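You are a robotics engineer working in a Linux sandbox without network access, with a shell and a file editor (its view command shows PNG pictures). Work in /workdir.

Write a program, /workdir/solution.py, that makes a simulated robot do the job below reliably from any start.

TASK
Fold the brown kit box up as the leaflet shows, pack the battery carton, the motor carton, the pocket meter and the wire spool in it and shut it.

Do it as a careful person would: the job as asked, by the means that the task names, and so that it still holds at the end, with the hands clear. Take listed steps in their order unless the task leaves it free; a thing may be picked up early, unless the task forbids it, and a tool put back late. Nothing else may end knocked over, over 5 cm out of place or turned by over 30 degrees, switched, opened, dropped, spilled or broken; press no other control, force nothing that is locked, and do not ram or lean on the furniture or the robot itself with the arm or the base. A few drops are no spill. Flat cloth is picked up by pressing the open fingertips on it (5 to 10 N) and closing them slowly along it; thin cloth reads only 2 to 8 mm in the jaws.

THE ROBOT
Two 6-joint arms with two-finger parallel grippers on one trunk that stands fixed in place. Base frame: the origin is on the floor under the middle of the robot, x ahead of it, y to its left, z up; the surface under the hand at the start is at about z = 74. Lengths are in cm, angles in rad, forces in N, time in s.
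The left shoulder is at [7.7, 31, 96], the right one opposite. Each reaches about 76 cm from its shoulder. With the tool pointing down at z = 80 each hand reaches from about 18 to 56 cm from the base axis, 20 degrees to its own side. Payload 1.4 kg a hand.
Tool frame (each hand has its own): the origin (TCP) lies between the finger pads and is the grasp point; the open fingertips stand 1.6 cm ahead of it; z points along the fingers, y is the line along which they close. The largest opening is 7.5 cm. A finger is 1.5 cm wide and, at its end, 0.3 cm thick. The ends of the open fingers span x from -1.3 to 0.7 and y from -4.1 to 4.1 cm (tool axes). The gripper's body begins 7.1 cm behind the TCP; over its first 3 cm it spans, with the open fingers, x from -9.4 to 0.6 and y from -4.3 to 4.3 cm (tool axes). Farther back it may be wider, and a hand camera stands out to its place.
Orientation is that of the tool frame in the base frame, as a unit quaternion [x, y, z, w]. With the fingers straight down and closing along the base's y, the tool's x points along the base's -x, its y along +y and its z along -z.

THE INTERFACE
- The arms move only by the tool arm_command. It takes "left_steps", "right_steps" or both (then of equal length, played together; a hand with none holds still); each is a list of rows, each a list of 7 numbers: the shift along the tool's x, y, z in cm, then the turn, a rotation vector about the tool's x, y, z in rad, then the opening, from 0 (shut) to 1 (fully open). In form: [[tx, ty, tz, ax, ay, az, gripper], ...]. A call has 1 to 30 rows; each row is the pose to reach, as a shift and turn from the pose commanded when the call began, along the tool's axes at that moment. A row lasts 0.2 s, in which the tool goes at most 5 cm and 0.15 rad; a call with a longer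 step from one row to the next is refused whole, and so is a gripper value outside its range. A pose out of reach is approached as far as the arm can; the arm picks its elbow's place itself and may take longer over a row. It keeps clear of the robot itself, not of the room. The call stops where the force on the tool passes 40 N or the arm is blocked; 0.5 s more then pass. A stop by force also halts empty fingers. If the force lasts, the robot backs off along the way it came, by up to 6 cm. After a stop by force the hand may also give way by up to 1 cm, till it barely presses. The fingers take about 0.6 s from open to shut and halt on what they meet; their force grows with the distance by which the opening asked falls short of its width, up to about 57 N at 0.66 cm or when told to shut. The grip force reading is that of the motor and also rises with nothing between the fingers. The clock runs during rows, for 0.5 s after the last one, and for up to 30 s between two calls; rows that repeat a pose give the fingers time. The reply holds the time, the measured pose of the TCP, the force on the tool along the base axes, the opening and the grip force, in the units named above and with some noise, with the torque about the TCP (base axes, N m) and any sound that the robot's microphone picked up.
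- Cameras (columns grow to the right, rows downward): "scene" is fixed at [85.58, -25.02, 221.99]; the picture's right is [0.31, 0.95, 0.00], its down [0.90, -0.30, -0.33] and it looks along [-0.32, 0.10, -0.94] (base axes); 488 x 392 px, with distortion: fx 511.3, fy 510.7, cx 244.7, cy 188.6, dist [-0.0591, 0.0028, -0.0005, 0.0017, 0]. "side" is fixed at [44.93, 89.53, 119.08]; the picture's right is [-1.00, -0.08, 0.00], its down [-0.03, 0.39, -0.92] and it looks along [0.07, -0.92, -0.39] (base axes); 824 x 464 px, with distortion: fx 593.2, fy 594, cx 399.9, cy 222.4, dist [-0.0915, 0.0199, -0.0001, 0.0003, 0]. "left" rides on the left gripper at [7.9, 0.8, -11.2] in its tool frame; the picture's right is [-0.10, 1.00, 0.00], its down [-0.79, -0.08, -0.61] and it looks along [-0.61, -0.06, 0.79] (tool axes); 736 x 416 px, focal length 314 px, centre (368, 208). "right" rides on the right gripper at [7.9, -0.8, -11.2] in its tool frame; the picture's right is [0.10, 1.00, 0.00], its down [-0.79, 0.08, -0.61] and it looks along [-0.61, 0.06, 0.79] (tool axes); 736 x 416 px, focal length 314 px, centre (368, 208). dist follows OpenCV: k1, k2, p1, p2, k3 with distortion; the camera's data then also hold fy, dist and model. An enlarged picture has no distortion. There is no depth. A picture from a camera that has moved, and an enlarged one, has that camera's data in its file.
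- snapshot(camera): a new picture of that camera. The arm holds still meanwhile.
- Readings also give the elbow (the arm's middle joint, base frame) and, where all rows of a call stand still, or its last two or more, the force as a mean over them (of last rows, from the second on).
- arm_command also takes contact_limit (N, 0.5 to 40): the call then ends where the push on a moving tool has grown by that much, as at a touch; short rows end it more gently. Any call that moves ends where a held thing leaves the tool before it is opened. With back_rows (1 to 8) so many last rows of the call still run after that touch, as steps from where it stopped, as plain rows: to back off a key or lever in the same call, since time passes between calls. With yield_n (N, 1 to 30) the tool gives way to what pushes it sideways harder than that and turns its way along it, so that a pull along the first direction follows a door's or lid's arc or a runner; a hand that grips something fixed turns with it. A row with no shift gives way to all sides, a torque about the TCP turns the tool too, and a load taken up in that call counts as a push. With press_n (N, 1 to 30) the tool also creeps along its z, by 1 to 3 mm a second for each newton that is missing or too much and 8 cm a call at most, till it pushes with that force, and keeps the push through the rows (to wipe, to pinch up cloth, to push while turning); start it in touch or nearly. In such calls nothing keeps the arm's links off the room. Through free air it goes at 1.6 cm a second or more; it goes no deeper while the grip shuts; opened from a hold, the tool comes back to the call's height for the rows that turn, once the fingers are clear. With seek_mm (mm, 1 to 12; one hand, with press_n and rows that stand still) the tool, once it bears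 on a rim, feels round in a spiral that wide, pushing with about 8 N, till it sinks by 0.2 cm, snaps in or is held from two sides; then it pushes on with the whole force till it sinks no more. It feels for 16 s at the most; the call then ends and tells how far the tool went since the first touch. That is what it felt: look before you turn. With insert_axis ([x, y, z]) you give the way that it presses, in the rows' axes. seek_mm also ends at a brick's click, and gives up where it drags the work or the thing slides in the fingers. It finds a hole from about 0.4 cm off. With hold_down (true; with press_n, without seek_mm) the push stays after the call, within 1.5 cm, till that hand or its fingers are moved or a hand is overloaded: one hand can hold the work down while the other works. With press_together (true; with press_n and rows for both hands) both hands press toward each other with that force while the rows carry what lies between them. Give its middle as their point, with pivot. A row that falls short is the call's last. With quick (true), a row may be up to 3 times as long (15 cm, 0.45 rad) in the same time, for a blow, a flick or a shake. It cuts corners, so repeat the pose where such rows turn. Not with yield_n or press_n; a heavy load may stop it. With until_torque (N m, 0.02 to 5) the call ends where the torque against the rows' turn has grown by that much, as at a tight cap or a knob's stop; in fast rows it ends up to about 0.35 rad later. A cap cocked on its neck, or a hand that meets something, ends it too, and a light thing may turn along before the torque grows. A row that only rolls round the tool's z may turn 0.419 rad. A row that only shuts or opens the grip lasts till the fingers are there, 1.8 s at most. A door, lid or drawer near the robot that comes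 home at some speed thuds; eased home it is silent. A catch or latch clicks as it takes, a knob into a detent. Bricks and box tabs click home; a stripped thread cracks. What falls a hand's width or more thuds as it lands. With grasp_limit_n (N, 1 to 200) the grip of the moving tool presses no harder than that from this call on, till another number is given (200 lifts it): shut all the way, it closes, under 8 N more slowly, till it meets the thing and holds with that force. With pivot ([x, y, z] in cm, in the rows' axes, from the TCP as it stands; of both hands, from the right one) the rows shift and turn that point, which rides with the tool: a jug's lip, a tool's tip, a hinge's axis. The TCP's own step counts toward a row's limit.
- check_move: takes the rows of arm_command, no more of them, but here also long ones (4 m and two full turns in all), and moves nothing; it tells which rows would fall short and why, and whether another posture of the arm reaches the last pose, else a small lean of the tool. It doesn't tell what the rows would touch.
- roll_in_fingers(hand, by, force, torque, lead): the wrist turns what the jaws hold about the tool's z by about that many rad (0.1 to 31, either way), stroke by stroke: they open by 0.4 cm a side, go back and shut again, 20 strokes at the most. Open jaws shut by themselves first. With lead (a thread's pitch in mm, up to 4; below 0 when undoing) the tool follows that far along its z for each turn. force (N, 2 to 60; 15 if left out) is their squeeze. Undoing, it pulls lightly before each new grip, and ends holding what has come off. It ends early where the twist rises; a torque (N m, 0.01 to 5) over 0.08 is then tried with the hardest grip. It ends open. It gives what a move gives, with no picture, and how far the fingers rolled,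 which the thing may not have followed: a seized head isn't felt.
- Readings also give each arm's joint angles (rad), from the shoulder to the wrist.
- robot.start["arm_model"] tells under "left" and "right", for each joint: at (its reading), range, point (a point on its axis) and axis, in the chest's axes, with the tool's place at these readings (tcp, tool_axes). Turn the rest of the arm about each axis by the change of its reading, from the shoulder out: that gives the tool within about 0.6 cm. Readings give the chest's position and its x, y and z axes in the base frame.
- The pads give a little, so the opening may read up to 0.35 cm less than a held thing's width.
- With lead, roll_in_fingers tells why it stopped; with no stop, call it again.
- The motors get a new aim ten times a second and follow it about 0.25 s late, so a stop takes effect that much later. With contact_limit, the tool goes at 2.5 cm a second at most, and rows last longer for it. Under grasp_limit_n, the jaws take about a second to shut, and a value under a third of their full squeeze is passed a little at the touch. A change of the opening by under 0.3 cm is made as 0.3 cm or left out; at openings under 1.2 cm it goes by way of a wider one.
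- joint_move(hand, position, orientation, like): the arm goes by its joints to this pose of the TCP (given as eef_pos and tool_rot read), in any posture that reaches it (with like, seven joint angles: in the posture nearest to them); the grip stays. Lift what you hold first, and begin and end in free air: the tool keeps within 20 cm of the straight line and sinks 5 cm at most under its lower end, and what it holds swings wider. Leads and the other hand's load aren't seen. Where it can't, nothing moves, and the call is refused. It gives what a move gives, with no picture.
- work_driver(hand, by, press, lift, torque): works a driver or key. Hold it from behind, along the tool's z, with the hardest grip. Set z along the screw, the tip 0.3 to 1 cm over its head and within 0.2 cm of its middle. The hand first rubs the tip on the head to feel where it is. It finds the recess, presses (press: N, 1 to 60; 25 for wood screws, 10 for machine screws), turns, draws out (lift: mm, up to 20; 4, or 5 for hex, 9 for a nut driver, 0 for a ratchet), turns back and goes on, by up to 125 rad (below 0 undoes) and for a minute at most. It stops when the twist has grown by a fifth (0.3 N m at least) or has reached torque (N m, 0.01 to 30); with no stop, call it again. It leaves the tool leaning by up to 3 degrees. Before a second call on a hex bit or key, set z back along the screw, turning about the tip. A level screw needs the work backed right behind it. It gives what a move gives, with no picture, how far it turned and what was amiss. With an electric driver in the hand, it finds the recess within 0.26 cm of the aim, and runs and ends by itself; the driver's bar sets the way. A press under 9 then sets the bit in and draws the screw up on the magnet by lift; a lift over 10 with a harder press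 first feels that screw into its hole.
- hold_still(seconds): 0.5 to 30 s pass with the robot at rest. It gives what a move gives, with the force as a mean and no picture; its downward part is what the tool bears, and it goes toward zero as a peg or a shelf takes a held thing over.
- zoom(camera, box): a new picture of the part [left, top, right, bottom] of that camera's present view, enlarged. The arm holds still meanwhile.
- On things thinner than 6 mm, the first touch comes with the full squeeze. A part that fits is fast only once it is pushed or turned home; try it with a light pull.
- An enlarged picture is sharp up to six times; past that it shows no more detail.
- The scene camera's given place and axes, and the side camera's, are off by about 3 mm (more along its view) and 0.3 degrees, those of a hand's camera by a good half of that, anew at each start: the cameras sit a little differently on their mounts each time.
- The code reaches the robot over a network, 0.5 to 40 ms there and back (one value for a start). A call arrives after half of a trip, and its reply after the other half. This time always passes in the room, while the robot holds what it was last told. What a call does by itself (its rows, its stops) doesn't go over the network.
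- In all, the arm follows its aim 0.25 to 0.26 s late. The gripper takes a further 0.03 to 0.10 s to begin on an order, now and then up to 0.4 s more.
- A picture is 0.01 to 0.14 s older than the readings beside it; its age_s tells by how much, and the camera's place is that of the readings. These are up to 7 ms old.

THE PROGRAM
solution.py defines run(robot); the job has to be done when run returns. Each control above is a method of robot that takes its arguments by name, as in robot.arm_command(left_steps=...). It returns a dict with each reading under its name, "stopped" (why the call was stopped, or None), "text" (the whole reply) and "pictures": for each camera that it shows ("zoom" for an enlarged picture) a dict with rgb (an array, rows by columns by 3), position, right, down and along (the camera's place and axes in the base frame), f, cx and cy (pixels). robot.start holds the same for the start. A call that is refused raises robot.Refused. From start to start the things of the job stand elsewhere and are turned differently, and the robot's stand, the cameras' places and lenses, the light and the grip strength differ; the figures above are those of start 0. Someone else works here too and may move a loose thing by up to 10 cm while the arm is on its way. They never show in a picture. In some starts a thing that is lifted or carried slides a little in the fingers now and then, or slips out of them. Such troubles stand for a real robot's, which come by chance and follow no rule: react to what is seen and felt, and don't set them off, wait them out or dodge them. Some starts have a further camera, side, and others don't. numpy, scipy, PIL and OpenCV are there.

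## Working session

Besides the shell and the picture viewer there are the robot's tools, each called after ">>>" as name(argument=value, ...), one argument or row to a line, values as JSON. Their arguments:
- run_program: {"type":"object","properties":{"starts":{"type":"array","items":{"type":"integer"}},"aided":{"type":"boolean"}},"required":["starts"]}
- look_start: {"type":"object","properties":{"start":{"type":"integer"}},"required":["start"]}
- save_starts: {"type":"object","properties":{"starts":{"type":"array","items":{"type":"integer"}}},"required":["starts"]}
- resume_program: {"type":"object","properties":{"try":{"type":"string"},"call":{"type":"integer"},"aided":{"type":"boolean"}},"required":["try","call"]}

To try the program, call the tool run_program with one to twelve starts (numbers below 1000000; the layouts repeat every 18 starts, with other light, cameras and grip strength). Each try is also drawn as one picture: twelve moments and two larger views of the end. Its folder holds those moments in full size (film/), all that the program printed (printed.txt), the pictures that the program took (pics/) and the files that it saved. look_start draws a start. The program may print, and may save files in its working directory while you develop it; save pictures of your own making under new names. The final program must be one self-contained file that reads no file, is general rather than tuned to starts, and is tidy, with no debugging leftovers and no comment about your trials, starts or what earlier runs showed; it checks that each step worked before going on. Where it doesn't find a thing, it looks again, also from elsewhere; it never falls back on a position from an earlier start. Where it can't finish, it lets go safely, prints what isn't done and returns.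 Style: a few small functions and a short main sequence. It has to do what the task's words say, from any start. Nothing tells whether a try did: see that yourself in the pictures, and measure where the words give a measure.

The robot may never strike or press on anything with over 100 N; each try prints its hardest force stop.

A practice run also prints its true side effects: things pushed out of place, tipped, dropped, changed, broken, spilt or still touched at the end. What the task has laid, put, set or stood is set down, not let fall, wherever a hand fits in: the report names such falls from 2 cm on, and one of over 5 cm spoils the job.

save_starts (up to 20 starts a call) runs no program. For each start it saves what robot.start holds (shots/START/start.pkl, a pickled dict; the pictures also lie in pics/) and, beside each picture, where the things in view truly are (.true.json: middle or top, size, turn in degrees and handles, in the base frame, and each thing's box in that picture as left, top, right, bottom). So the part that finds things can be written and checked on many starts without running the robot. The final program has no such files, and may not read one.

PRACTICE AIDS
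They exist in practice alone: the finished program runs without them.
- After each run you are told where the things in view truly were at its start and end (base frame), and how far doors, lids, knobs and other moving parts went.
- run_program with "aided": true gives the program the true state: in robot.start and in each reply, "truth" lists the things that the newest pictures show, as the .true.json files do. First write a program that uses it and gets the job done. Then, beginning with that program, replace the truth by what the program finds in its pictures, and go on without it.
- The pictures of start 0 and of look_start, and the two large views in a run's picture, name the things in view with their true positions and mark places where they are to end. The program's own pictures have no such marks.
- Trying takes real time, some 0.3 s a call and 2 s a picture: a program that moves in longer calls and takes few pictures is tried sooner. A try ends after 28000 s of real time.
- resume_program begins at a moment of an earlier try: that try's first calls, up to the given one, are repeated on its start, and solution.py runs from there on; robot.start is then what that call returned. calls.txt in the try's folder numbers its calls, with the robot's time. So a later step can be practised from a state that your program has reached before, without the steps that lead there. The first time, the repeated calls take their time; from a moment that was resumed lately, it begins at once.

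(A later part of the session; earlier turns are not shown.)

```bash
cd /workdir && cat src/f_lid.py
```

```text
# ---------------------------------------------------------------- the back wall and the lid

CLAMP = Goal((0, 8.8, 0.9), DOWN)
HELD = CLAMP.but(F=-10 * Z, M=100 * X)
PACKING_PLACE = Frame(39, 6, 0)


def back(angle):
    """The direction that rises from -y by that angle."""
    return up(180 - angle)


def on_lid(wall, lid, way, off=0):
    """The point `way` along the lid and `off` outside it, for these angles of the back wall and of the lid on it."""
    return (0, -9.15, 0.14) + 4.8 * back(wall) + way * back(wall + lid) + off * back(wall + lid - 90)


def clamp(bot, higher=0):
    """The left hand takes the tray by its doubled front wall."""
    bot.hop('left', CLAMP.by(0, 0, higher, gap=3.4), 6.5)
    bot.take('left', CLAMP.by(0, 0, higher), 'the front wall', FRONT_WALL)


def carry_tray(bot, place, higher=0):
    """The left hand sets the tray down at another place and keeps hold of it."""
    bot.park('right')
    if bot.goal('left').gap > 0 or bot.gap('left') < FRONT_WALL[0]:
        look(bot, TRAY)
        clamp(bot, higher)
    held = bot.goal('left').slack()
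    bot.move('left', held.by(0, 0, 0.4))
    bot.frame = bot.box = place
    bot.move('left', [held.by(0, 0, 0.4), held, HELD.but(p=held.p)], speed=10, spin=29, hold=1)
    bot.check('left', 'the front wall', FRONT_WALL)


def unclamp(bot):
    held = bot.goal('left').slack()
    bot.move('left', [held, held.but(gap=3), held.but(gap=3).above(7)])


def push_lid(bot, goals):
    """The right hand pushes from behind while the left one bears the tray down and holds against it."""
    bot.move('right', goals, bot.goal('left').but(F=-14 * Z - goals[-1].F[1] * Y, M=140 * X), speed=8)


def raise_lid(bot):
    """Lift the tray to get a finger under the lid's end, then draw the lid and the back wall up past upright."""
    def behind(slope, push=1.5):
        wall = np.interp(slope, (0, 45, 110), (0, 28, 90))
        point = on_lid(wall, slope - wall, 18.6, 0.35 + 3.3 * sin(max(0, 49 - slope)))
        return Goal(point, rz(slope / 6 - 30) @ rx(58) @ DOWN, F=push * (back(slope + 90) + back(slope)))
    carry_tray(bot, bot.workplace)
    under = Goal((0, -33, 0.4), rz(-30) @ rx(58) @ DOWN)
    bot.hop('right', under.by(0, -5, 0.7))
    bot.move('left', CLAMP.by(0, 0, 3.5, R=rx(-4) @ DOWN), speed=5, hold=1)
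    bot.move('right', under, speed=6)
    bot.move('left', [CLAMP, HELD], speed=5)
    for slopes in ((15, 25, 35, 45), (55, 65, 75, 85), (95, 105, 114, 122)):
        push_lid(bot, [behind(slope) for slope in slopes])
    bot.wait(3)
    bot.move('right', [behind(slope, 0) for slope in range(112, 41, -14)] + [behind(42, 0).by(0, -4, 3)], HELD, speed=12)


def find_lid(bot):
    """The angles of the back wall and of the lid on it, from the slope at which the lid's outline fits best."""
    def share(wall, lid):
        edges = (FLAP - np.outer((1, 0, 0), on_lid(0, 0, 0))) @ rx(wall + lid)
        edges[:, 0] += on_lid(wall, lid, 0)
        edges = edges @ bot.box.R.T
        edges[:, 0] += bot.box.origin
        pixels, _, found = find_edges(brown, picture, edges, 6)
        return (found / (1 + (length(pixels - project(picture, edges[:, 0])) / 3) ** 2)).mean()
    picture = bot.scene_picture(bot.box.world((0, -25, 10)), 16)
    brown = brownness(picture)
    return max(((min(slope, 37), max(0, slope - 37)) for slope in range(70)), key=lambda angles: share(*angles))


def present_lid(bot, place):
    """Set the tray at a place that suits the right hand, see that the lid stands up there, and give its angles."""
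    for _ in range(3):
        carry_tray(bot, place)
        wall, lid = find_lid(bot)
        if wall + lid > 36:
            return wall, lid
        raise_lid(bot)
    raise Trouble('the lid does not stay up')


def jaws_along(point, z, x, gap, moment, away):
    """The fingertips `away` short of a point, with these axes of the tool."""
    return Goal(point - away * z, np.array([x, np.cross(z, x), z]).T, gap, M=moment)


def fold_wing(bot, sx):
    """Take a wing of the lid from the lid's end and twist it in, far past square."""
    wall, lid = present_lid(bot, Frame(40, 1, -28) if sx > 0 else Frame(43, 10, -6))
    along, inward, first = back(wall + lid), back(wall + lid + 90), 0 if sx > 0 else 30

    def wing(angle, gap=0, moment=0, away=0):
        out = sx * cos(angle) * X + sin(angle) * inward
        return jaws_along(on_lid(wall, lid, 13.5) + sx * 8.23 * X + 2.5 * out, -cos(15) * along - sin(15) * out,
                          sin(15) * along - cos(15) * out, gap, moment * np.cross(sx * X, inward), away)
    before = wing(first, 7, away=3.8)
    bot.move('right', [before.by(*-4 * inward), before, wing(first, 7)])
    bot.take('right', [wing(first, 1.5), wing(first)], 'a wing', (0.1, 1.1))
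    if bot.gap('right') > 0.3:
        bot.move('right', [wing(angle, 0, 35) for angle in (30, 45, 60, 75)], hold=5)
        bot.take('right', [wing(55, 0, 15), wing(35), wing(35, 2), wing(35, 2), wing(35)], 'a wing', (0.1, 0.45))
    for angles in ((45, 60, 75, 90), (105, 120, 135, 148, 158)):
        bot.move('right', [wing(angle, 0, 35) for angle in angles])
    bot.wait(3)
    bot.move('right', [wing(140, 0, 25), wing(120, 0, 10), wing(100)])
    bot.check('right', 'a wing')
    bot.move('right', wing(96, 2.5), hold=2)
    bot.move('right', wing(96, 2.5, away=5.5))


def fold_wings(bot):
    for sx in (1, -1):
        attempt(bot, fold_wing, sx)


def fold_flap(bot):
    """Twist the lid's flap just past square: it springs back far enough to wedge the lid shut later."""
    wall, lid = present_lid(bot, PACKING_PLACE)

    def flap(angle, gap=0, moment=0, away=0):
        sag = min(angle / 10, 10) * (moment > 0)
        out = back(wall + lid - 2 * sag + angle)
        return jaws_along(on_lid(wall - sag, lid - sag, 17.35) + 1.3 * out, sin(30) * X - cos(30) * out,
                          -cos(30) * X - sin(30) * out, gap, -moment * X, away)
    before = flap(0, 7, away=5)
    bot.move('right', [before.by(*6 * back(wall + lid - 90)), before, flap(0, 7)])
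    bot.take('right', [flap(0, 2), flap(0)], 'the flap')
    for angles in ((10, 20, 30), (45, 60, 75), (90, 105, 120)):
        bot.move('right', [flap(angle, 0, 35) for angle in angles])
    bot.wait(3)
    bot.move('right', [flap(100, 0, 20), flap(80, 0, 10), flap(65)])
    bot.check('right', 'the flap')
    bot.move('right', flap(60, 3), hold=2)
    bot.move('right', flap(60, 3, away=4.5))
    unclamp(bot)


# ---------------------------------------------------------------- packing and shutting

SLOTS = [(3.4, -3.2), (-3.4, -3.2), (3.4, 3.3), (-3.4, 3.3)]


def pack(bot):
    """Put each thing at a free place in the tray, till all are seen to lie there, clear of the walls."""
    todo = list(SIZES)
    for _ in range(9):
        if not look(bot, TRAY).near(PACKING_PLACE, 3, 10):
            carry_tray(bot, PACKING_PLACE, 2.1)
            unclamp(bot)
            continue
        find_items(bot, todo)
        places = [bot.box.shifted(x * out, y * out, yaw) for out in (1, 1.2) for yaw in (0, -90, 90) for x, y in SLOTS]
        out = {name: abs(bot.box.local(bot.items[name].corners())[:, :2]).max() for name in SIZES}
        if max(out.values()) < 7.9:
            return
        todo = [name for name in SIZES if out[name] >= 7.9 or all(bot.items[name].distance(p.origin) for p in places[:4])]
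        move_one(bot, sorted(todo, key=lambda name: out[name] > 9), places, 20, 6.3)
    raise Trouble('not all the things could be packed')


def over_hinge(lid, press, brace):
    """The right hand's open jaws: one fingertip braces the upright back wall, the other presses on the lid."""
    foot = np.array([0, -9.29, 4])
    span, F = on_lid(90, lid, 6.3, 0.2) - foot, press * back(180 + lid)
    return Goal(foot - X, rx(bearing(span[2], span[1])) @ DOWN, length(span), F + brace * Y, np.cross(span, F),
                (0.1, -length(span) / 2, 1.8))


def bring_lid_over(bot):
    """Push the back wall upright and the lid over the tray, which the left hand keeps from sliding away."""
    def behind(wall, push):
        return Goal(on_lid(wall, 0, -0.95, 0.14) - X, rx(np.interp(wall, (40, 90), (65, 76))) @ DOWN, 0,
                    push * back(wall + 90), point=(0.1, 0, 1.8))

    def stop(lean, gap, push):
        return Goal((0, 9.3, 3), rx(-lean) @ DOWN, gap, -push * Y, point=(0.1, gap / 2, 1.8))
    carry_tray(bot, Frame(41, 0, -12), 2.1)
    bot.hop('right', behind(37, 0).by(0, -20, 1))
    bot.move('right', behind(37, 0).by(0, -2, 0))
    push_lid(bot, [behind(wall, wall / 12) for wall in (37, 50, 63, 76, 90)])
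    push_lid(bot, [over_hinge(15, 0, 7), over_hinge(24, 2, 5)])
    bot.move('left', [stop(0, 0.9, 5), stop(0, 3.3, 5), stop(60, 3.3, 5)], speed=4)
    bot.move('right', [over_hinge(lid, 3, 3) for lid in (32, 40, 48, 56, 62)], stop(60, 3.3, 5), speed=4, spin=17, hold=1)
    bot.frame = bot.box = bot.box.shifted(0, bot.where('left')[1] - 9.1)
    bot.move('left', [stop(60, 3.3, 0).by(0, 1, 0), stop(60, 2, 0).by(0, 5, 1.5)], over_hinge(62, 3, 1), speed=5)


def over_flap(lid, flap, press=2, push=0):
    """The left hand's open jaws astride the lid's end: one fingertip on the lid, the other on the flap."""
    top = on_lid(90, lid, 14.85, 0.14)
    span = on_lid(90, lid, 17.35) + 2.7 * up(90 - lid - flap) + 0.14 * up(180 - lid - flap) - top
    return Goal(top, rx(bearing(span[2], span[1])) @ ry(-14) @ DOWN, length(span), -press * Z - push * Y,
                np.cross(span, -push * Y), (0.4, -length(span) / 2, 1.8))


def tuck_flap(bot):
    """Pinch the flap in, go down till its edge is behind the front wall, and press the lid home."""
    bot.hop('left', over_flap(54, 50, 0), 16.5)
    bot.settle('left')
    bot.move('left', [over_flap(61, 35, 1), over_flap(66, 25)], over_hinge(56, 0, 2), speed=4, hold=1)
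    bot.move('left', [over_flap(66, flap, 2, max(0, flap / 12 - 5)) for flap in (45, 60, 72, 84)], over_hinge(56, 0, 4), spin=12, grip=200)
    bot.move('left', [over_flap(66, flap, 2, 2) for flap in (100, 116)], spin=12, hold=2)
    bot.move('left', [over_flap(71, 116, 2, 2), over_flap(76, 114, 3, 2), over_flap(81, 112, 4, 2)], speed=2, hold=1)
    bot.move('left', over_flap(82, 0, 3, 1), over_hinge(56, 0, 1), spin=23)
    bot.move('left', [over_flap(87, 0, 5), over_flap(91, 0, 9)], speed=3)
    bot.wait(5)
    bot.move('right', over_hinge(56, 0, 0).by(0, -6, 6), [over_flap(91, 0, 0), over_flap(91, 0, 0).by(0, 2, 5)])
    bot.wait(3)


def shut(bot):
    bring_lid_over(bot)
    tuck_flap(bot)
    box = look(bot, TRAY)
    picture = bot.scene_picture(box.origin, 16)
    if find_edges(brownness(picture), picture, placed(BACK, box, picture), 6)[2].mean() < 0.6:
        raise Trouble('the lid did not stay shut')
```

```bash
cd /workdir && ./B final && cp -r src dev/src_120 && grep -n -i -E "truth|debug|open\(|pickle|harness" solution.py | head; tail -5 solution.py; md5sum solution.py
```

```text
            attempt(bot, step)
        except GivenUp:
            print('Not done:', '; '.join(what for _, what in STEPS[done:]))
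            return
    print('The box is folded, packed and shut.')
efa9760d5ace8202a6324d4f09a3034d  solution.py
```

>>> run_program(
  starts=[174,175,176,177,178,179,180,181,182,183,184,185],
  aided=false,
)

```text
start 174: the program ran to its end; ended at 1057 s after 518 calls; force stops 0; side effects: none; picture: runs/120_start174/film.png
truly, at the start (base frame, cm): brown kit box middle [32.1, -8.0, 74.1], turned -158.0 degrees; battery carton middle [24.7, 34.5, 74.8], turned 53.0 degrees; brown kit box inside top [32.2, -8.1, 74.3], turned -158.0 degrees; motor carton middle [39.7, 16.9, 75.1], turned -88.0 degrees; pocket meter middle [52.0, 24.2, 75.0], turned 88.0 degrees; wire spool middle [23.9, 21.9, 75.0], turned 40.0 degrees; brown kit box front wall middle [27.7, 2.8, 74.1], turned to -0.0 degrees (shut 90.0, open 0.0); brown kit box wall top middle [26.7, 5.3, 74.1], turned to -0.0 degrees (shut 90.0, open 0.0); brown kit box right front ear middle [17.4, -1.3, 74.1], turned to -0.0 degrees (shut 90.0, open 0.0); brown kit box right side middle [21.8, -12.1, 74.1], turned to 0.0 degrees (shut 90.0, open 0.0); brown kit box inner wall middle [25.7, 7.8, 74.1], turned to 0.0 degrees (shut 90.0, open 0.0); brown kit box left front ear middle [37.9, 7.1, 74.1], turned to -0.0 degrees (shut 90.0, open 0.0); brown kit box left side middle [42.3, -3.8, 74.1], turned to 0.0 degrees (shut 90.0, open 0.0); brown kit box back wall middle [36.5, -18.7, 74.1], turned to -0.0 degrees (shut 90.0, open 0.0); brown kit box right back ear middle [26.2, -22.8, 74.1], turned to 0.0 degrees (shut 90.0, open 0.0); brown kit box left back ear middle [46.7, -14.4, 74.1], turned to 0.0 degrees (shut 90.0, open 0.0)
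truly, at the end (base frame, cm): brown kit box middle [41.0, 1.1, 74.1], turned 169.0 degrees; battery carton middle [37.5, -1.7, 75.1], turned -11.0 degrees; brown kit box inside top [41.0, 0.9, 74.3], turned 169.0 degrees; motor carton middle [43.7, -2.8, 75.4], turned -11.0 degrees; pocket meter middle [45.2, 3.6, 75.3], turned 169.0 degrees; wire spool middle [38.5, 5.0, 75.3], turned 122.0 degrees
truly, parts that move: brown kit box front wall turns from 90 (shut) to 0 (open) degrees: -0 at the start, -0 to 90.6 on the way, 89.4 at the end; brown kit box wall top turns from 90 (shut) to 0 (open) degrees: -0 at the start, -0.2 to 98.3 on the way, 85.6 at the end; brown kit box right front ear turns from 90 (shut) to 0 (open) degrees: -0 at the start, -29.5 to 149.7 on the way, 89.6 at the end; brown kit box right side turns from 90 (shut) to 0 (open) degrees: 0 at the start, 0 to 147.2 on the way, 89.6 at the end; brown kit box inner wall turns from 90 (shut) to 0 (open) degrees: 0 at the start, -0.1 to 109.9 on the way, 93.6 at the end; brown kit box left front ear turns from 90 (shut) to 0 (open) degrees: -0 at the start, -0.1 to 153.5 on the way, 89.6 at the end; brown kit box left side turns from 90 (shut) to 0 (open) degrees: 0 at the start, 0 to 121.6 on the way, 89.5 at the end; brown kit box back wall turns from 90 (shut) to 0 (open) degrees: -0 at the start, -1.3 to 90.5 on the way, 89.4 at the end
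The box is folded, packed and shut.

start 175: the program ran to its end; ended at 1091 s after 547 calls; force stops 0; side effects: none; picture: runs/120_start175/film.png
truly, at the start (base frame, cm): brown kit box middle [34.2, -22.4, 74.1], turned -177.0 degrees; battery carton middle [43.1, 24.6, 74.8], turned -74.0 degrees; brown kit box inside top [34.2, -22.5, 74.3], turned -177.0 degrees; motor carton middle [49.6, 5.6, 75.1], turned 162.0 degrees; pocket meter middle [56.4, -2.9, 75.0], turned 51.0 degrees; wire spool middle [39.0, 3.7, 75.0], turned 50.0 degrees; brown kit box front wall middle [33.5, -10.8, 74.1], turned to -0.0 degrees (shut 90.0, open 0.0); brown kit box right front ear middle [22.5, -11.3, 74.1], turned to -0.0 degrees (shut 90.0, open 0.0); brown kit box wall top middle [33.4, -8.1, 74.1], turned to -0.0 degrees (shut 90.0, open 0.0); brown kit box right side middle [23.2, -23.0, 74.1], turned to 0.0 degrees (shut 90.0, open 0.0); brown kit box inner wall middle [33.2, -5.4, 74.1], turned to 0.0 degrees (shut 90.0, open 0.0); brown kit box left front ear middle [44.6, -10.0, 74.1], turned to -0.0 degrees (shut 90.0, open 0.0); brown kit box left side middle [45.3, -21.7, 74.1], turned to 0.0 degrees (shut 90.0, open 0.0); brown kit box back wall middle [34.9, -33.9, 74.1], turned to -0.0 degrees (shut 90.0, open 0.0); brown kit box right back ear middle [23.9, -34.5, 74.1], turned to 0.0 degrees (shut 90.0, open 0.0); brown kit box left back ear middle [45.9, -33.2, 74.1], turned to 0.0 degrees (shut 90.0, open 0.0)
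truly, at the end (base frame, cm): brown kit box middle [41.3, 1.2, 74.1], turned 168.0 degrees; battery carton middle [44.0, -2.7, 75.1], turned -12.0 degrees; brown kit box inside top [41.2, 1.0, 74.3], turned 168.0 degrees; motor carton middle [37.1, -1.3, 75.4], turned 168.0 degrees; pocket meter middle [45.2, 3.7, 75.3], turned 168.0 degrees; wire spool middle [38.7, 5.2, 75.3], turned 73.0 degrees
truly, parts that move: brown kit box front wall turns from 90 (shut) to 0 (open) degrees: -0 at the start, -0 to 90.6 on the way, 89.4 at the end; brown kit box right front ear turns from 90 (shut) to 0 (open) degrees: -0 at the start, -25.2 to 147.8 on the way, 89.6 at the end; brown kit box wall top turns from 90 (shut) to 0 (open) degrees: -0 at the start, -0.2 to 98.3 on the way, 87.5 at the end; brown kit box right side turns from 90 (shut) to 0 (open) degrees: 0 at the start, 0 to 145.2 on the way, 89.5 at the end; brown kit box inner wall turns from 90 (shut) to 0 (open) degrees: 0 at the start, -0.2 to 108.8 on the way, 91.7 at the end; brown kit box left front ear turns from 90 (shut) to 0 (open) degrees: -0 at the start, -0 to 151.3 on the way, 89.6 at the end; brown kit box left side turns from 90 (shut) to 0 (open) degrees: 0 at the start, 0 to 121 on the way, 89.5 at the end; brown kit box back wall turns from 90 (shut) to 0 (open) degrees: -0 at the start, -1 to 90.5 on the way, 88.5 at the end
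clear_table: the battery carton is not in the jaws
The box is folded, packed and shut.

start 176: the program ran to its end; ended at 1477 s after 850 calls; force stops 0; side effects: kit cells was dropped, not set down; battery carton was let fall 6 cm into its place; picture: runs/120_start176/film.png
truly, at the start (base frame, cm): brown kit box middle [38.2, -7.8, 74.1], turned -159.0 degrees; battery carton middle [39.6, 31.0, 74.8], turned -26.0 degrees; brown kit box inside top [38.2, -8.0, 74.3], turned -159.0 degrees; motor carton middle [60.0, 31.2, 75.1], turned -1.0 degrees; pocket meter middle [28.5, 21.5, 75.0], turned -148.0 degrees; wire spool middle [45.6, 14.9, 75.0], turned 102.0 degrees; brown kit box right side middle [27.9, -11.9, 74.1], turned to 0.0 degrees (shut 90.0, open 0.0); brown kit box right front ear middle [23.6, -0.9, 74.1], turned to -0.0 degrees (shut 90.0, open 0.0); brown kit box inner wall middle [32.0, 8.0, 74.1], turned to 0.0 degrees (shut 90.0, open 0.0); brown kit box left front ear middle [44.2, 7.1, 74.1], turned to -0.0 degrees (shut 90.0, open 0.0); brown kit box front wall middle [34.0, 3.0, 74.1], turned to -0.0 degrees (shut 90.0, open 0.0); brown kit box wall top middle [33.0, 5.5, 74.1], turned to -0.0 degrees (shut 90.0, open 0.0); brown kit box right back ear middle [32.1, -22.6, 74.1], turned to 0.0 degrees (shut 90.0, open 0.0); brown kit box back wall middle [42.4, -18.6, 74.1], turned to -0.0 degrees (shut 90.0, open 0.0); brown kit box left side middle [48.5, -3.8, 74.1], turned to 0.0 degrees (shut 90.0, open 0.0); brown kit box left back ear middle [52.6, -14.6, 74.1], turned to 0.0 degrees (shut 90.0, open 0.0)
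truly, at the end (base frame, cm): brown kit box middle [39.5, 6.1, 74.1], turned -180.0 degrees; battery carton middle [43.4, 5.0, 75.1], turned 0.0 degrees; brown kit box inside top [39.5, 5.9, 74.3], turned -180.0 degrees; motor carton middle [36.1, 2.8, 75.4], turned 0.0 degrees; pocket meter middle [36.2, 9.3, 75.3], turned -180.0 degrees; wire spool middle [49.4, 23.8, 75.0], turned 98.0 degrees; brown kit box lid flap middle [39.6, -20.3, 89.3], turned to 65.1 degrees (shut 90.0, open 0.0); brown kit box right lid wing middle [31.3, -13.1, 83.6], turned to 87.4 degrees (shut 90.0, open 0.0); brown kit box right front ear middle [33.7, 14.9, 76.6], turned to 89.6 degrees (shut 90.0, open 0.0); brown kit box wall top middle [39.5, 14.9, 79.0], turned to 88.4 degrees (shut 90.0, open 0.0); brown kit box front wall middle [39.5, 15.2, 76.6], turned to 89.4 degrees (shut 90.0, open 0.0); brown kit box lid middle [39.6, -14.0, 81.9], turned to 10.1 degrees (shut 90.0, open 0.0); brown kit box inner wall middle [39.5, 14.5, 76.6], turned to 90.8 degrees (shut 90.0, open 0.0); brown kit box left front ear middle [45.2, 14.9, 76.6], turned to 89.6 degrees (shut 90.0, open 0.0)
truly, parts that move: brown kit box right side turns from 90 (shut) to 0 (open) degrees: 0 at the start, 0 to 145 on the way, 89.3 at the end; brown kit box right front ear turns from 90 (shut) to 0 (open) degrees: -0 at the start, -24.7 to 146.6 on the way, 89.6 at the end; brown kit box inner wall turns from 90 (shut) to 0 (open) degrees: 0 at the start, -0.3 to 109.4 on the way, 90.8 at the end; brown kit box left front ear turns from 90 (shut) to 0 (open) degrees: -0 at the start, -0 to 151.8 on the way, 89.6 at the end; brown kit box front wall turns from 90 (shut) to 0 (open) degrees: -0 at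 the start, -0 to 90.7 on the way, 89.4 at the end; brown kit box wall top turns from 90 (shut) to 0 (open) degrees: -0 at the start, -0.4 to 98.6 on the way, 88.4 at the end; brown kit box right back ear turns from 90 (shut) to 0 (open) degrees: 0 at the start, -24.7 to 162.5 on the way, 90 at the end; brown kit box back wall turns from 90 (shut) to 0 (open) degrees: -0 at the start, -0.9 to 39.6 on the way, 29 at the end
pack: the battery carton is not in the jaws
pack: the wire spool is not in the jaws
pack: not all the things could be packed
pack: not all the things could be packed
Not done: pack the things; shut the lid

start 177: the program ran to its end; ended at 1194 s after 610 calls; force stops 1, the hardest at 40 N; side effects: none; picture: runs/120_start177/film.png
truly, at the start (base frame, cm): brown kit box middle [40.6, -18.7, 74.1], turned 178.0 degrees; battery carton middle [52.1, 2.3, 74.8], turned -162.0 degrees; brown kit box inside top [40.6, -18.8, 74.3], turned 178.0 degrees; motor carton middle [38.0, 8.8, 75.1], turned 42.0 degrees; pocket meter middle [44.1, 23.1, 75.0], turned 67.0 degrees; wire spool middle [58.5, 10.2, 75.0], turned -153.0 degrees; brown kit box right side middle [29.6, -18.3, 74.1], turned to 0.0 degrees (shut 90.0, open 0.0); brown kit box right front ear middle [29.9, -6.6, 74.1], turned to -0.0 degrees (shut 90.0, open 0.0); brown kit box front wall middle [41.0, -7.1, 74.1], turned to -0.0 degrees (shut 90.0, open 0.0); brown kit box inner wall middle [41.1, -1.7, 74.1], turned to 0.0 degrees (shut 90.0, open 0.0); brown kit box wall top middle [41.1, -4.4, 74.1], turned to -0.0 degrees (shut 90.0, open 0.0); brown kit box right back ear middle [29.3, -29.9, 74.1], turned to 0.0 degrees (shut 90.0, open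 0.0); brown kit box back wall middle [40.3, -30.2, 74.1], turned to -0.0 degrees (shut 90.0, open 0.0); brown kit box left side middle [51.7, -19.0, 74.1], turned to 0.0 degrees (shut 90.0, open 0.0); brown kit box left front ear middle [52.0, -7.3, 74.1], turned to -0.0 degrees (shut 90.0, open 0.0); brown kit box left back ear middle [51.3, -30.5, 74.1], turned to 0.0 degrees (shut 90.0, open 0.0)
truly, at the end (base frame, cm): brown kit box middle [40.5, 1.6, 74.1], turned 169.0 degrees; battery carton middle [43.1, -2.1, 75.1], turned -101.0 degrees; brown kit box inside top [40.4, 1.5, 74.3], turned 169.0 degrees; motor carton middle [36.5, -0.7, 75.4], turned -12.0 degrees; pocket meter middle [44.8, 4.3, 75.3], turned -12.0 degrees; wire spool middle [38.0, 5.8, 75.3], turned -136.0 degrees
truly, parts that move: brown kit box right side turns from 90 (shut) to 0 (open) degrees: 0 at the start, 0 to 144.8 on the way, 89.5 at the end; brown kit box right front ear turns from 90 (shut) to 0 (open) degrees: -0 at the start, -24 to 149.6 on the way, 89.6 at the end; brown kit box front wall turns from 90 (shut) to 0 (open) degrees: -0 at the start, -0 to 90.6 on the way, 89.4 at the end; brown kit box inner wall turns from 90 (shut) to 0 (open) degrees: 0 at the start, -0.1 to 108.5 on the way, 92.6 at the end; brown kit box wall top turns from 90 (shut) to 0 (open) degrees: -0 at the start, -0.1 to 98 on the way, 86.6 at the end; brown kit box right back ear turns from 90 (shut) to 0 (open) degrees: 0 at the start, -24 to 159.7 on the way, 91.4 at the end; brown kit box back wall turns from 90 (shut) to 0 (open) degrees: -0 at the start, -0.7 to 90.5 on the way, 89 at the end; brown kit box left side turns from 90 (shut) to 0 (open) degrees: 0 at the start, 0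 to 119.5 on the way, 89.5 at the end
clear_table: the motor carton is not in the jaws
clear_table: the battery carton is not in the jaws
pack: the battery carton is not in the jaws
The box is folded, packed and shut.

start 178: the program ran to its end; ended at 1061 s after 540 calls; force stops 0; side effects: none; picture: runs/120_start178/film.png
truly, at the start (base frame, cm): brown kit box middle [29.8, -16.7, 74.1], turned -176.0 degrees; battery carton middle [23.9, 9.4, 74.8], turned 91.0 degrees; brown kit box inside top [29.8, -16.9, 74.3], turned -176.0 degrees; motor carton middle [43.0, 13.0, 75.1], turned -10.0 degrees; pocket meter middle [23.7, 19.3, 75.0], turned 61.0 degrees; wire spool middle [33.2, 16.3, 75.0], turned -122.0 degrees; brown kit box front wall middle [29.0, -5.2, 74.1], turned to -0.0 degrees (shut 90.0, open 0.0); brown kit box wall top middle [28.8, -2.4, 74.1], turned to -0.0 degrees (shut 90.0, open 0.0); brown kit box right front ear middle [18.0, -5.8, 74.1], turned to -0.0 degrees (shut 90.0, open 0.0); brown kit box inner wall middle [28.6, 0.3, 74.1], turned to 0.0 degrees (shut 90.0, open 0.0); brown kit box right side middle [18.8, -17.5, 74.1], turned to 0.0 degrees (shut 90.0, open 0.0); brown kit box left front ear middle [40.0, -4.2, 74.1], turned to -0.0 degrees (shut 90.0, open 0.0); brown kit box left side middle [40.9, -15.9, 74.1], turned to 0.0 degrees (shut 90.0, open 0.0); brown kit box back wall middle [30.6, -28.3, 74.1], turned to -0.0 degrees (shut 90.0, open 0.0); brown kit box right back ear middle [19.6, -29.0, 74.1], turned to 0.0 degrees (shut 90.0, open 0.0); brown kit box left back ear middle [41.6, -27.4, 74.1], turned to 0.0 degrees (shut 90.0, open 0.0)
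truly, at the end (base frame, cm): brown kit box middle [41.0, 0.9, 74.1], turned 168.0 degrees; battery carton middle [37.3, -1.7, 75.1], turned 167.0 degrees; brown kit box inside top [41.0, 0.7, 74.3], turned 168.0 degrees; motor carton middle [43.8, -3.1, 75.4], turned -12.0 degrees; pocket meter middle [45.2, 3.4, 75.3], turned -12.0 degrees; wire spool middle [38.0, 5.6, 75.3], turned -90.0 degrees
truly, parts that move: brown kit box front wall turns from 90 (shut) to 0 (open) degrees: -0 at the start, -0 to 90.6 on the way, 89.4 at the end; brown kit box wall top turns from 90 (shut) to 0 (open) degrees: -0 at the start, -0.1 to 98.5 on the way, 88 at the end; brown kit box right front ear turns from 90 (shut) to 0 (open) degrees: -0 at the start, -73.2 to 150 on the way, 89.6 at the end; brown kit box inner wall turns from 90 (shut) to 0 (open) degrees: 0 at the start, 0 to 110.1 on the way, 91.3 at the end; brown kit box right side turns from 90 (shut) to 0 (open) degrees: 0 at the start, 0 to 159.3 on the way, 89.9 at the end; brown kit box left front ear turns from 90 (shut) to 0 (open) degrees: -0 at the start, -0 to 151.8 on the way, 89.6 at the end; brown kit box left side turns from 90 (shut) to 0 (open) degrees: 0 at the start, 0 to 119.9 on the way, 89.6 at the end; brown kit box back wall turns from 90 (shut) to 0 (open) degrees: -0 at the start, -0.8 to 90.5 on the way, 87.9 at the end
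The box is folded, packed and shut.

start 179: the program ran to its end; ended at 298 s after 172 calls; force stops 0; side effects: none; picture: runs/120_start179/film.png
truly, at the start (base frame, cm): brown kit box middle [40.8, 5.0, 74.1], turned -178.0 degrees; battery carton middle [63.6, 24.4, 74.8], turned -121.0 degrees; brown kit box inside top [40.9, 4.9, 74.3], turned -178.0 degrees; motor carton middle [29.4, 28.1, 75.1], turned -89.0 degrees; pocket meter middle [60.7, 7.6, 75.0], turned 176.0 degrees; wire spool middle [37.8, 31.6, 75.0], turned 59.0 degrees; brown kit box lid flap middle [41.7, -28.2, 74.1], turned to 0.0 degrees (shut 90.0, open 0.0); brown kit box right front ear middle [29.5, 16.5, 74.1], turned to -0.0 degrees (shut 90.0, open 0.0); brown kit box inner wall middle [40.4, 22.0, 74.1], turned to 0.0 degrees (shut 90.0, open 0.0); brown kit box right lid wing middle [31.4, -18.2, 74.1], turned to 0.0 degrees (shut 90.0, open 0.0); brown kit box wall top middle [40.5, 19.3, 74.1], turned to -0.0 degrees (shut 90.0, open 0.0); brown kit box front wall middle [40.5, 16.6, 74.1], turned to -0.0 degrees (shut 90.0, open 0.0); brown kit box lid middle [41.5, -17.6, 74.1], turned to 0.0 degrees (shut 90.0, open 0.0); brown kit box right side middle [29.8, 4.7, 74.1], turned to 0.0 degrees (shut 90.0, open 0.0); brown kit box left lid wing middle [51.5, -17.6, 74.1], turned to 0.0 degrees (shut 90.0, open 0.0); brown kit box left front ear middle [51.6, 17.1, 74.1], turned to -0.0 degrees (shut 90.0, open 0.0)
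truly, at the end (base frame, cm): brown kit box middle [40.8, 5.0, 74.1], turned -178.0 degrees; battery carton middle [39.5, 29.7, 74.8], turned -91.0 degrees; brown kit box inside top [40.9, 4.9, 74.3], turned -178.0 degrees; motor carton middle [54.3, 30.1, 75.1], turned 0.0 degrees; pocket meter middle [60.7, 7.6, 75.0], turned 176.0 degrees; wire spool middle [47.3, 30.0, 75.0], turned 86.0 degrees; brown kit box lid flap middle [41.7, -28.2, 74.1], turned to 0.0 degrees (shut 90.0, open 0.0); brown kit box inner wall middle [40.4, 22.0, 74.1], turned to 0.0 degrees (shut 90.0, open 0.0); brown kit box right front ear middle [29.5, 16.5, 74.1], turned to -0.0 degrees (shut 90.0, open 0.0); brown kit box right lid wing middle [31.4, -18.2, 74.1], turned to 0.0 degrees (shut 90.0, open 0.0); brown kit box wall top middle [40.5, 19.3, 74.1], turned to -0.0 degrees (shut 90.0, open 0.0); brown kit box front wall middle [40.5, 16.6, 74.1], turned to -0.0 degrees (shut 90.0, open 0.0); brown kit box lid middle [41.5, -17.6, 74.1], turned to 0.0 degrees (shut 90.0, open 0.0)
truly, parts that move: brown kit box lid flap turns from 90 (shut) to 0 (open) degrees: 0 at the start, 0 to 0 on the way, 0 at the end; brown kit box right front ear turns from 90 (shut) to 0 (open) degrees: -0 at the start, -0 to -0 on the way, -0 at the end; brown kit box inner wall turns from 90 (shut) to 0 (open) degrees: 0 at the start, 0 to 0 on the way, 0 at the end; brown kit box right lid wing turns from 90 (shut) to 0 (open) degrees: 0 at the start, 0 to 0 on the way, 0 at the end; brown kit box wall top turns from 90 (shut) to 0 (open) degrees: -0 at the start, -0 to -0 on the way, -0 at the end; brown kit box front wall turns from 90 (shut) to 0 (open) degrees: -0 at the start, -0 to -0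 on the way, -0 at the end; brown kit box lid turns from 90 (shut) to 0 (open) degrees: 0 at the start, 0 to 0 on the way, 0 at the end; brown kit box right side turns from 90 (shut) to 0 (open) degrees: 0 at the start, 0 to 0 on the way, 0 at the end
clear_table: there is no way to move the pocket meter
clear_table: there is no way to move the pocket meter
clear_table: there is no way to move the pocket meter
clear_table: there is no way to move the pocket meter
Not done: make room; fold the far side; fold the near side; crease the near side; fold the ears; fold and lock the front wall; raise the back wall and the lid; fold the wings; fold the flap; pack the things; shut the lid

start 180: the program ran to its end; ended at 1140 s after 560 calls; force stops 0; side effects: none; picture: runs/120_start180/film.png
truly, at the start (base frame, cm): brown kit box middle [41.7, -27.0, 74.1], turned -170.0 degrees; battery carton middle [42.9, 27.7, 74.8], turned 106.0 degrees; brown kit box inside top [41.8, -27.2, 74.3], turned -170.0 degrees; motor carton middle [42.5, 6.3, 75.1], turned 75.0 degrees; pocket meter middle [68.8, 7.2, 75.0], turned -96.0 degrees; wire spool middle [46.1, 16.0, 75.0], turned -116.0 degrees; brown kit box right front ear middle [28.9, -17.3, 74.1], turned to -0.0 degrees (shut 90.0, open 0.0); brown kit box inner wall middle [38.9, -10.2, 74.1], turned to 0.0 degrees (shut 90.0, open 0.0); brown kit box wall top middle [39.3, -12.9, 74.1], turned to -0.0 degrees (shut 90.0, open 0.0); brown kit box front wall middle [39.8, -15.6, 74.1], turned to -0.0 degrees (shut 90.0, open 0.0); brown kit box right side middle [30.8, -28.9, 74.1], turned to 0.0 degrees (shut 90.0, open 0.0); brown kit box left front ear middle [50.6, -13.6, 74.1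], turned to -0.0 degrees (shut 90.0, open 0.0); brown kit box right back ear middle [32.8, -40.2, 74.1], turned to 0.0 degrees (shut 90.0, open 0.0); brown kit box left side middle [52.6, -25.1, 74.1], turned to 0.0 degrees (shut 90.0, open 0.0); brown kit box back wall middle [43.7, -38.4, 74.1], turned to -0.0 degrees (shut 90.0, open 0.0)
truly, at the end (base frame, cm): brown kit box middle [41.7, 1.1, 74.1], turned 169.0 degrees; battery carton middle [44.4, -2.8, 75.1], turned 169.0 degrees; brown kit box inside top [41.7, 0.9, 74.3], turned 169.0 degrees; motor carton middle [37.4, -1.3, 75.4], turned 169.0 degrees; pocket meter middle [38.9, 5.1, 75.3], turned -12.0 degrees; wire spool middle [45.5, 3.8, 75.3], turned -87.0 degrees
truly, parts that move: brown kit box right front ear turns from 90 (shut) to 0 (open) degrees: -0 at the start, -26.8 to 150.4 on the way, 89.6 at the end; brown kit box inner wall turns from 90 (shut) to 0 (open) degrees: 0 at the start, -0.1 to 110.1 on the way, 91.4 at the end; brown kit box wall top turns from 90 (shut) to 0 (open) degrees: -0 at the start, -0.1 to 98.5 on the way, 87.7 at the end; brown kit box front wall turns from 90 (shut) to 0 (open) degrees: -0 at the start, -0 to 90.6 on the way, 89.4 at the end; brown kit box right side turns from 90 (shut) to 0 (open) degrees: 0 at the start, 0 to 145.8 on the way, 89.5 at the end; brown kit box left front ear turns from 90 (shut) to 0 (open) degrees: -0 at the start, -0 to 149.2 on the way, 89.6 at the end; brown kit box right back ear turns from 90 (shut) to 0 (open) degrees: 0 at the start, -26.7 to 161.6 on the way, 89.9 at the end; brown kit box left side turns from 90 (shut) to 0 (open) degrees: 0 at the start, 0 to 123.7 on the way, 89.5 at the end
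clear_table: the motor carton is not in the jaws
The box is folded, packed and shut.

start 181: the program ran to its end; ended at 1071 s after 539 calls; force stops 0; side effects: none; picture: runs/120_start181/film.png
truly, at the start (base frame, cm): brown kit box middle [32.0, -14.7, 74.1], turned 169.0 degrees; battery carton middle [28.2, 15.4, 74.8], turned -9.0 degrees; brown kit box inside top [31.9, -14.9, 74.3], turned 169.0 degrees; motor carton middle [30.6, 25.7, 75.1], turned 96.0 degrees; pocket meter middle [40.6, 16.7, 75.0], turned -72.0 degrees; wire spool middle [44.8, 36.9, 75.0], turned 178.0 degrees; brown kit box right front ear middle [23.4, -1.0, 74.1], turned to -0.0 degrees (shut 90.0, open 0.0); brown kit box front wall middle [34.2, -3.4, 74.1], turned to -0.0 degrees (shut 90.0, open 0.0); brown kit box right side middle [21.1, -12.5, 74.1], turned to 0.0 degrees (shut 90.0, open 0.0); brown kit box wall top middle [34.8, -0.7, 74.1], turned to -0.0 degrees (shut 90.0, open 0.0); brown kit box inner wall middle [35.3, 2.0, 74.1], turned to 0.0 degrees (shut 90.0, open 0.0); brown kit box left front ear middle [45.1, -5.4, 74.1], turned to -0.0 degrees (shut 90.0, open 0.0); brown kit box left side middle [42.8, -16.9, 74.1], turned to 0.0 degrees (shut 90.0, open 0.0); brown kit box right back ear middle [18.9, -23.8, 74.1], turned to 0.0 degrees (shut 90.0, open 0.0); brown kit box back wall middle [29.7, -26.1, 74.1], turned to -0.0 degrees (shut 90.0, open 0.0); brown kit box left back ear middle [40.5, -28.2, 74.1], turned to 0.0 degrees (shut 90.0, open 0.0)
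truly, at the end (base frame, cm): brown kit box middle [41.8, 1.8, 74.1], turned 168.0 degrees; battery carton middle [44.6, -2.0, 75.1], turned 76.0 degrees; brown kit box inside top [41.8, 1.6, 74.3], turned 168.0 degrees; motor carton middle [37.7, -0.6, 75.4], turned 167.0 degrees; pocket meter middle [39.5, 5.8, 75.3], turned -12.0 degrees; wire spool middle [46.6, 4.9, 75.3], turned -113.0 degrees
truly, parts that move: brown kit box right front ear turns from 90 (shut) to 0 (open) degrees: -0 at the start, -52.7 to 149.8 on the way, 89.6 at the end; brown kit box front wall turns from 90 (shut) to 0 (open) degrees: -0 at the start, -0 to 90.6 on the way, 89.4 at the end; brown kit box right side turns from 90 (shut) to 0 (open) degrees: 0 at the start, 0 to 153.2 on the way, 89.6 at the end; brown kit box wall top turns from 90 (shut) to 0 (open) degrees: -0 at the start, -0.3 to 98.5 on the way, 87.5 at the end; brown kit box inner wall turns from 90 (shut) to 0 (open) degrees: 0 at the start, -0.2 to 108.9 on the way, 91.7 at the end; brown kit box left front ear turns from 90 (shut) to 0 (open) degrees: -0 at the start, -0 to 149.9 on the way, 89.6 at the end; brown kit box left side turns from 90 (shut) to 0 (open) degrees: 0 at the start, 0 to 120.6 on the way, 89.5 at the end; brown kit box right back ear turns from 90 (shut) to 0 (open) degrees: 0 at the start, -52.7 to 158.7 on the way, 89.5 at the end
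The box is folded, packed and shut.

start 182: the program ran to its end; ended at 1101 s after 544 calls; force stops 0; side effects: none; picture: runs/120_start182/film.png
truly, at the start (base frame, cm): brown kit box middle [38.2, -5.9, 74.1], turned 150.0 degrees; battery carton middle [38.7, 26.8, 74.8], turned -158.0 degrees; brown kit box inside top [38.1, -6.0, 74.3], turned 150.0 degrees; motor carton middle [66.0, 28.5, 75.1], turned 178.0 degrees; pocket meter middle [30.0, 33.0, 75.0], turned -50.0 degrees; wire spool middle [54.7, 14.3, 75.0], turned 92.0 degrees; brown kit box right back ear middle [22.9, -10.4, 74.1], turned to 0.0 degrees (shut 90.0, open 0.0); brown kit box right side middle [28.5, -0.4, 74.1], turned to 0.0 degrees (shut 90.0, open 0.0); brown kit box back wall middle [32.4, -15.9, 74.1], turned to -0.0 degrees (shut 90.0, open 0.0); brown kit box right lid wing middle [18.0, -20.8, 74.1], turned to 0.0 degrees (shut 90.0, open 0.0); brown kit box right front ear middle [34.4, 9.8, 74.1], turned to -0.0 degrees (shut 90.0, open 0.0); brown kit box lid middle [27.0, -25.5, 74.1], turned to 0.0 degrees (shut 90.0, open 0.0); brown kit box front wall middle [43.9, 4.2, 74.1], turned to -0.0 degrees (shut 90.0, open 0.0); brown kit box left back ear middle [42.1, -21.3, 74.1], turned to 0.0 degrees (shut 90.0, open 0.0); brown kit box left side middle [47.8, -11.3, 74.1], turned to 0.0 degrees (shut 90.0, open 0.0); brown kit box wall top middle [45.3, 6.6, 74.1], turned to -0.0 degrees (shut 90.0, open 0.0)
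truly, at the end (base frame, cm): brown kit box middle [40.4, 0.9, 74.1], turned 169.0 degrees; battery carton middle [43.1, -3.1, 75.1], turned 169.0 degrees; brown kit box inside top [40.4, 0.7, 74.3], turned 169.0 degrees; motor carton middle [36.3, -1.8, 75.4], turned 170.0 degrees; pocket meter middle [44.5, 3.3, 75.3], turned -11.0 degrees; wire spool middle [37.9, 4.6, 75.3], turned 16.0 degrees
truly, parts that move: brown kit box right back ear turns from 90 (shut) to 0 (open) degrees: 0 at the start, -74.1 to 167.3 on the way, 89.6 at the end; brown kit box right side turns from 90 (shut) to 0 (open) degrees: 0 at the start, 0 to 159.6 on the way, 90.2 at the end; brown kit box back wall turns from 90 (shut) to 0 (open) degrees: -0 at the start, -1.1 to 90.5 on the way, 88.7 at the end; brown kit box right lid wing turns from 90 (shut) to 0 (open) degrees: 0 at the start, 0 to 154.8 on the way, 88.3 at the end; brown kit box right front ear turns from 90 (shut) to 0 (open) degrees: -0 at the start, -74.1 to 142.8 on the way, 89.6 at the end; brown kit box lid turns from 90 (shut) to 0 (open) degrees: 0 at the start, -1.2 to 93.4 on the way, 93.4 at the end; brown kit box front wall turns from 90 (shut) to 0 (open) degrees: -0 at the start, -0 to 90.6 on the way, 89.4 at the end; brown kit box left back ear turns from 90 (shut) to 0 (open) degrees: 0 at the start, -0.5 to 155.1 on the way, 91.2 at the end
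The box is folded, packed and shut.

start 183: the program ran to its end; ended at 1101 s after 552 calls; force stops 0; side effects: none; picture: runs/120_start183/film.png
truly, at the start (base frame, cm): brown kit box middle [48.1, -15.3, 74.1], turned -175.0 degrees; battery carton middle [38.4, 19.2, 74.8], turned 78.0 degrees; brown kit box inside top [48.1, -15.5, 74.3], turned -175.0 degrees; motor carton middle [42.7, 9.0, 75.1], turned -166.0 degrees; pocket meter middle [55.1, 16.1, 75.0], turned 149.0 degrees; wire spool middle [55.1, 24.9, 75.0], turned -73.0 degrees; brown kit box right side middle [37.0, -16.3, 74.1], turned to 0.0 degrees (shut 90.0, open 0.0); brown kit box right front ear middle [36.0, -4.6, 74.1], turned to -0.0 degrees (shut 90.0, open 0.0); brown kit box right back ear middle [38.1, -27.8, 74.1], turned to 0.0 degrees (shut 90.0, open 0.0); brown kit box front wall middle [47.0, -3.8, 74.1], turned to -0.0 degrees (shut 90.0, open 0.0); brown kit box wall top middle [46.8, -1.1, 74.1], turned to -0.0 degrees (shut 90.0, open 0.0); brown kit box inner wall middle [46.5, 1.6, 74.1], turned to 0.0 degrees (shut 90.0, open 0.0); brown kit box back wall middle [49.1, -26.8, 74.1], turned to -0.0 degrees (shut 90.0, open 0.0); brown kit box right lid wing middle [40.1, -39.1, 74.1], turned to 0.0 degrees (shut 90.0, open 0.0); brown kit box left side middle [59.1, -14.3, 74.1], turned to 0.0 degrees (shut 90.0, open 0.0); brown kit box left front ear middle [58.0, -2.6, 74.1], turned to -0.0 degrees (shut 90.0, open 0.0)
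truly, at the end (base frame, cm): brown kit box middle [41.4, 1.1, 74.1], turned 169.0 degrees; battery carton middle [44.2, -2.5, 75.1], turned 170.0 degrees; brown kit box inside top [41.3, 0.9, 74.3], turned 169.0 degrees; motor carton middle [37.4, -1.1, 75.4], turned 170.0 degrees; pocket meter middle [38.4, 5.4, 75.3], turned 169.0 degrees; wire spool middle [45.1, 3.9, 75.3], turned -115.0 degrees
truly, parts that move: brown kit box right side turns from 90 (shut) to 0 (open) degrees: 0 at the start, 0 to 160 on the way, 89.9 at the end; brown kit box right front ear turns from 90 (shut) to 0 (open) degrees: -0 at the start, -75.7 to 145.1 on the way, 89.6 at the end; brown kit box right back ear turns from 90 (shut) to 0 (open) degrees: 0 at the start, -75.6 to 157.9 on the way, 89.6 at the end; brown kit box front wall turns from 90 (shut) to 0 (open) degrees: -0 at the start, -0 to 90.5 on the way, 89.4 at the end; brown kit box wall top turns from 90 (shut) to 0 (open) degrees: -0 at the start, -0 to 97.3 on the way, 85.6 at the end; brown kit box inner wall turns from 90 (shut) to 0 (open) degrees: 0 at the start, 0 to 109.2 on the way, 93.5 at the end; brown kit box back wall turns from 90 (shut) to 0 (open) degrees: -0 at the start, -1.3 to 90.5 on the way, 88.1 at the end; brown kit box right lid wing turns from 90 (shut) to 0 (open) degrees: 0 at the start, 0 to 154 on the way, 87.9 at the end
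The box is folded, packed and shut.

start 184: the program ran to its end; ended at 1111 s after 561 calls; force stops 0; side effects: none; picture: runs/120_start184/film.png
truly, at the start (base frame, cm): brown kit box middle [37.3, -13.9, 74.1], turned 167.0 degrees; battery carton middle [29.8, 24.0, 74.8], turned 165.0 degrees; brown kit box inside top [37.2, -14.0, 74.3], turned 167.0 degrees; motor carton middle [46.8, 11.7, 75.1], turned -11.0 degrees; pocket meter middle [37.5, 15.8, 75.0], turned -69.0 degrees; wire spool middle [28.1, 12.9, 75.0], turned -84.0 degrees; brown kit box right side middle [26.5, -11.4, 74.1], turned to 0.0 degrees (shut 90.0, open 0.0); brown kit box right front ear middle [29.2, 0.1, 74.1], turned to -0.0 degrees (shut 90.0, open 0.0); brown kit box front wall middle [39.9, -2.6, 74.1], turned to -0.0 degrees (shut 90.0, open 0.0); brown kit box right back ear middle [23.9, -22.6, 74.1], turned to 0.0 degrees (shut 90.0, open 0.0); brown kit box back wall middle [34.6, -25.2, 74.1], turned to -0.0 degrees (shut 90.0, open 0.0); brown kit box wall top middle [40.5, 0.1, 74.1], turned to -0.0 degrees (shut 90.0, open 0.0); brown kit box inner wall middle [41.1, 2.7, 74.1], turned to 0.0 degrees (shut 90.0, open 0.0); brown kit box left side middle [48.0, -16.4, 74.1], turned to 0.0 degrees (shut 90.0, open 0.0); brown kit box left front ear middle [50.7, -5.0, 74.1], turned to -0.0 degrees (shut 90.0, open 0.0); brown kit box left back ear middle [45.4, -27.6, 74.1], turned to 0.0 degrees (shut 90.0, open 0.0)
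truly, at the end (base frame, cm): brown kit box middle [41.1, 0.4, 74.1], turned 169.0 degrees; battery carton middle [44.0, -3.4, 75.1], turned 168.0 degrees; brown kit box inside top [41.1, 0.3, 74.3], turned 169.0 degrees; motor carton middle [37.2, -2.2, 75.4], turned -12.0 degrees; pocket meter middle [45.5, 2.9, 75.3], turned -12.0 degrees; wire spool middle [38.8, 4.5, 75.3], turned -43.0 degrees
truly, parts that move: brown kit box right side turns from 90 (shut) to 0 (open) degrees: 0 at the start, 0 to 145.1 on the way, 89.5 at the end; brown kit box right front ear turns from 90 (shut) to 0 (open) degrees: -0 at the start, -24.7 to 151.1 on the way, 89.6 at the end; brown kit box front wall turns from 90 (shut) to 0 (open) degrees: -0 at the start, -0 to 90.6 on the way, 89.4 at the end; brown kit box right back ear turns from 90 (shut) to 0 (open) degrees: 0 at the start, -24.7 to 164.8 on the way, 89.9 at the end; brown kit box back wall turns from 90 (shut) to 0 (open) degrees: -0 at the start, -0.8 to 90.5 on the way, 88.5 at the end; brown kit box wall top turns from 90 (shut) to 0 (open) degrees: -0 at the start, -0.2 to 98.4 on the way, 87 at the end; brown kit box inner wall turns from 90 (shut) to 0 (open) degrees: 0 at the start, -0.1 to 108.1 on the way, 92.1 at the end; brown kit box left side turns from 90 (shut) to 0 (open) degrees: 0 at the start, 0 to 121 on the way, 89.6 at the end
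clear_table: the motor carton is not in the jaws
The box is folded, packed and shut.

start 185: the program ran to its end; ended at 1077 s after 538 calls; force stops 0; side effects: none; picture: runs/120_start185/film.png
truly, at the start (base frame, cm): brown kit box middle [49.1, -12.3, 74.1], turned -178.0 degrees; battery carton middle [40.0, 18.1, 74.8], turned -115.0 degrees; brown kit box inside top [49.1, -12.4, 74.3], turned -178.0 degrees; motor carton middle [49.0, 18.0, 75.1], turned -66.0 degrees; pocket meter middle [46.0, 30.8, 75.0], turned -150.0 degrees; wire spool middle [56.6, 22.4, 75.0], turned 13.0 degrees; brown kit box right front ear middle [37.6, -0.9, 74.1], turned to -0.0 degrees (shut 90.0, open 0.0); brown kit box right side middle [38.1, -12.7, 74.1], turned to 0.0 degrees (shut 90.0, open 0.0); brown kit box front wall middle [48.7, -0.7, 74.1], turned to -0.0 degrees (shut 90.0, open 0.0); brown kit box wall top middle [48.6, 2.1, 74.1], turned to -0.0 degrees (shut 90.0, open 0.0); brown kit box right back ear middle [38.5, -24.2, 74.1], turned to 0.0 degrees (shut 90.0, open 0.0); brown kit box inner wall middle [48.5, 4.7, 74.1], turned to 0.0 degrees (shut 90.0, open 0.0); brown kit box back wall middle [49.6, -23.8, 74.1], turned to -0.0 degrees (shut 90.0, open 0.0); brown kit box left front ear middle [59.7, -0.1, 74.1], turned to -0.0 degrees (shut 90.0, open 0.0); brown kit box right lid wing middle [39.9, -35.6, 74.1], turned to 0.0 degrees (shut 90.0, open 0.0); brown kit box left side middle [60.2, -11.8, 74.1], turned to 0.0 degrees (shut 90.0, open 0.0)
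truly, at the end (base frame, cm): brown kit box middle [41.4, 1.9, 74.1], turned 168.0 degrees; battery carton middle [44.3, -1.9, 75.1], turned 168.0 degrees; brown kit box inside top [41.3, 1.7, 74.3], turned 168.0 degrees; motor carton middle [37.7, -0.5, 75.4], turned -12.0 degrees; pocket meter middle [45.8, 4.6, 75.3], turned 169.0 degrees; wire spool middle [39.0, 5.9, 75.3], turned 85.0 degrees
truly, parts that move: brown kit box right front ear turns from 90 (shut) to 0 (open) degrees: -0 at the start, -72.8 to 147.6 on the way, 89.6 at the end; brown kit box right side turns from 90 (shut) to 0 (open) degrees: 0 at the start, 0 to 159.2 on the way, 89.9 at the end; brown kit box front wall turns from 90 (shut) to 0 (open) degrees: -0 at the start, -0 to 90.6 on the way, 89.4 at the end; brown kit box wall top turns from 90 (shut) to 0 (open) degrees: -0 at the start, -0.3 to 98.4 on the way, 89.3 at the end; brown kit box right back ear turns from 90 (shut) to 0 (open) degrees: 0 at the start, -72.8 to 162.9 on the way, 89.5 at the end; brown kit box inner wall turns from 90 (shut) to 0 (open) degrees: 0 at the start, -0.3 to 109.9 on the way, 89.9 at the end; brown kit box back wall turns from 90 (shut) to 0 (open) degrees: -0 at the start, -1.5 to 90.5 on the way, 87.9 at the end; brown kit box left front ear turns from 90 (shut) to 0 (open) degrees: -0 at the start, -0 to 151.2 on the way, 89.6 at the end
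The box is folded, packed and shut.
```

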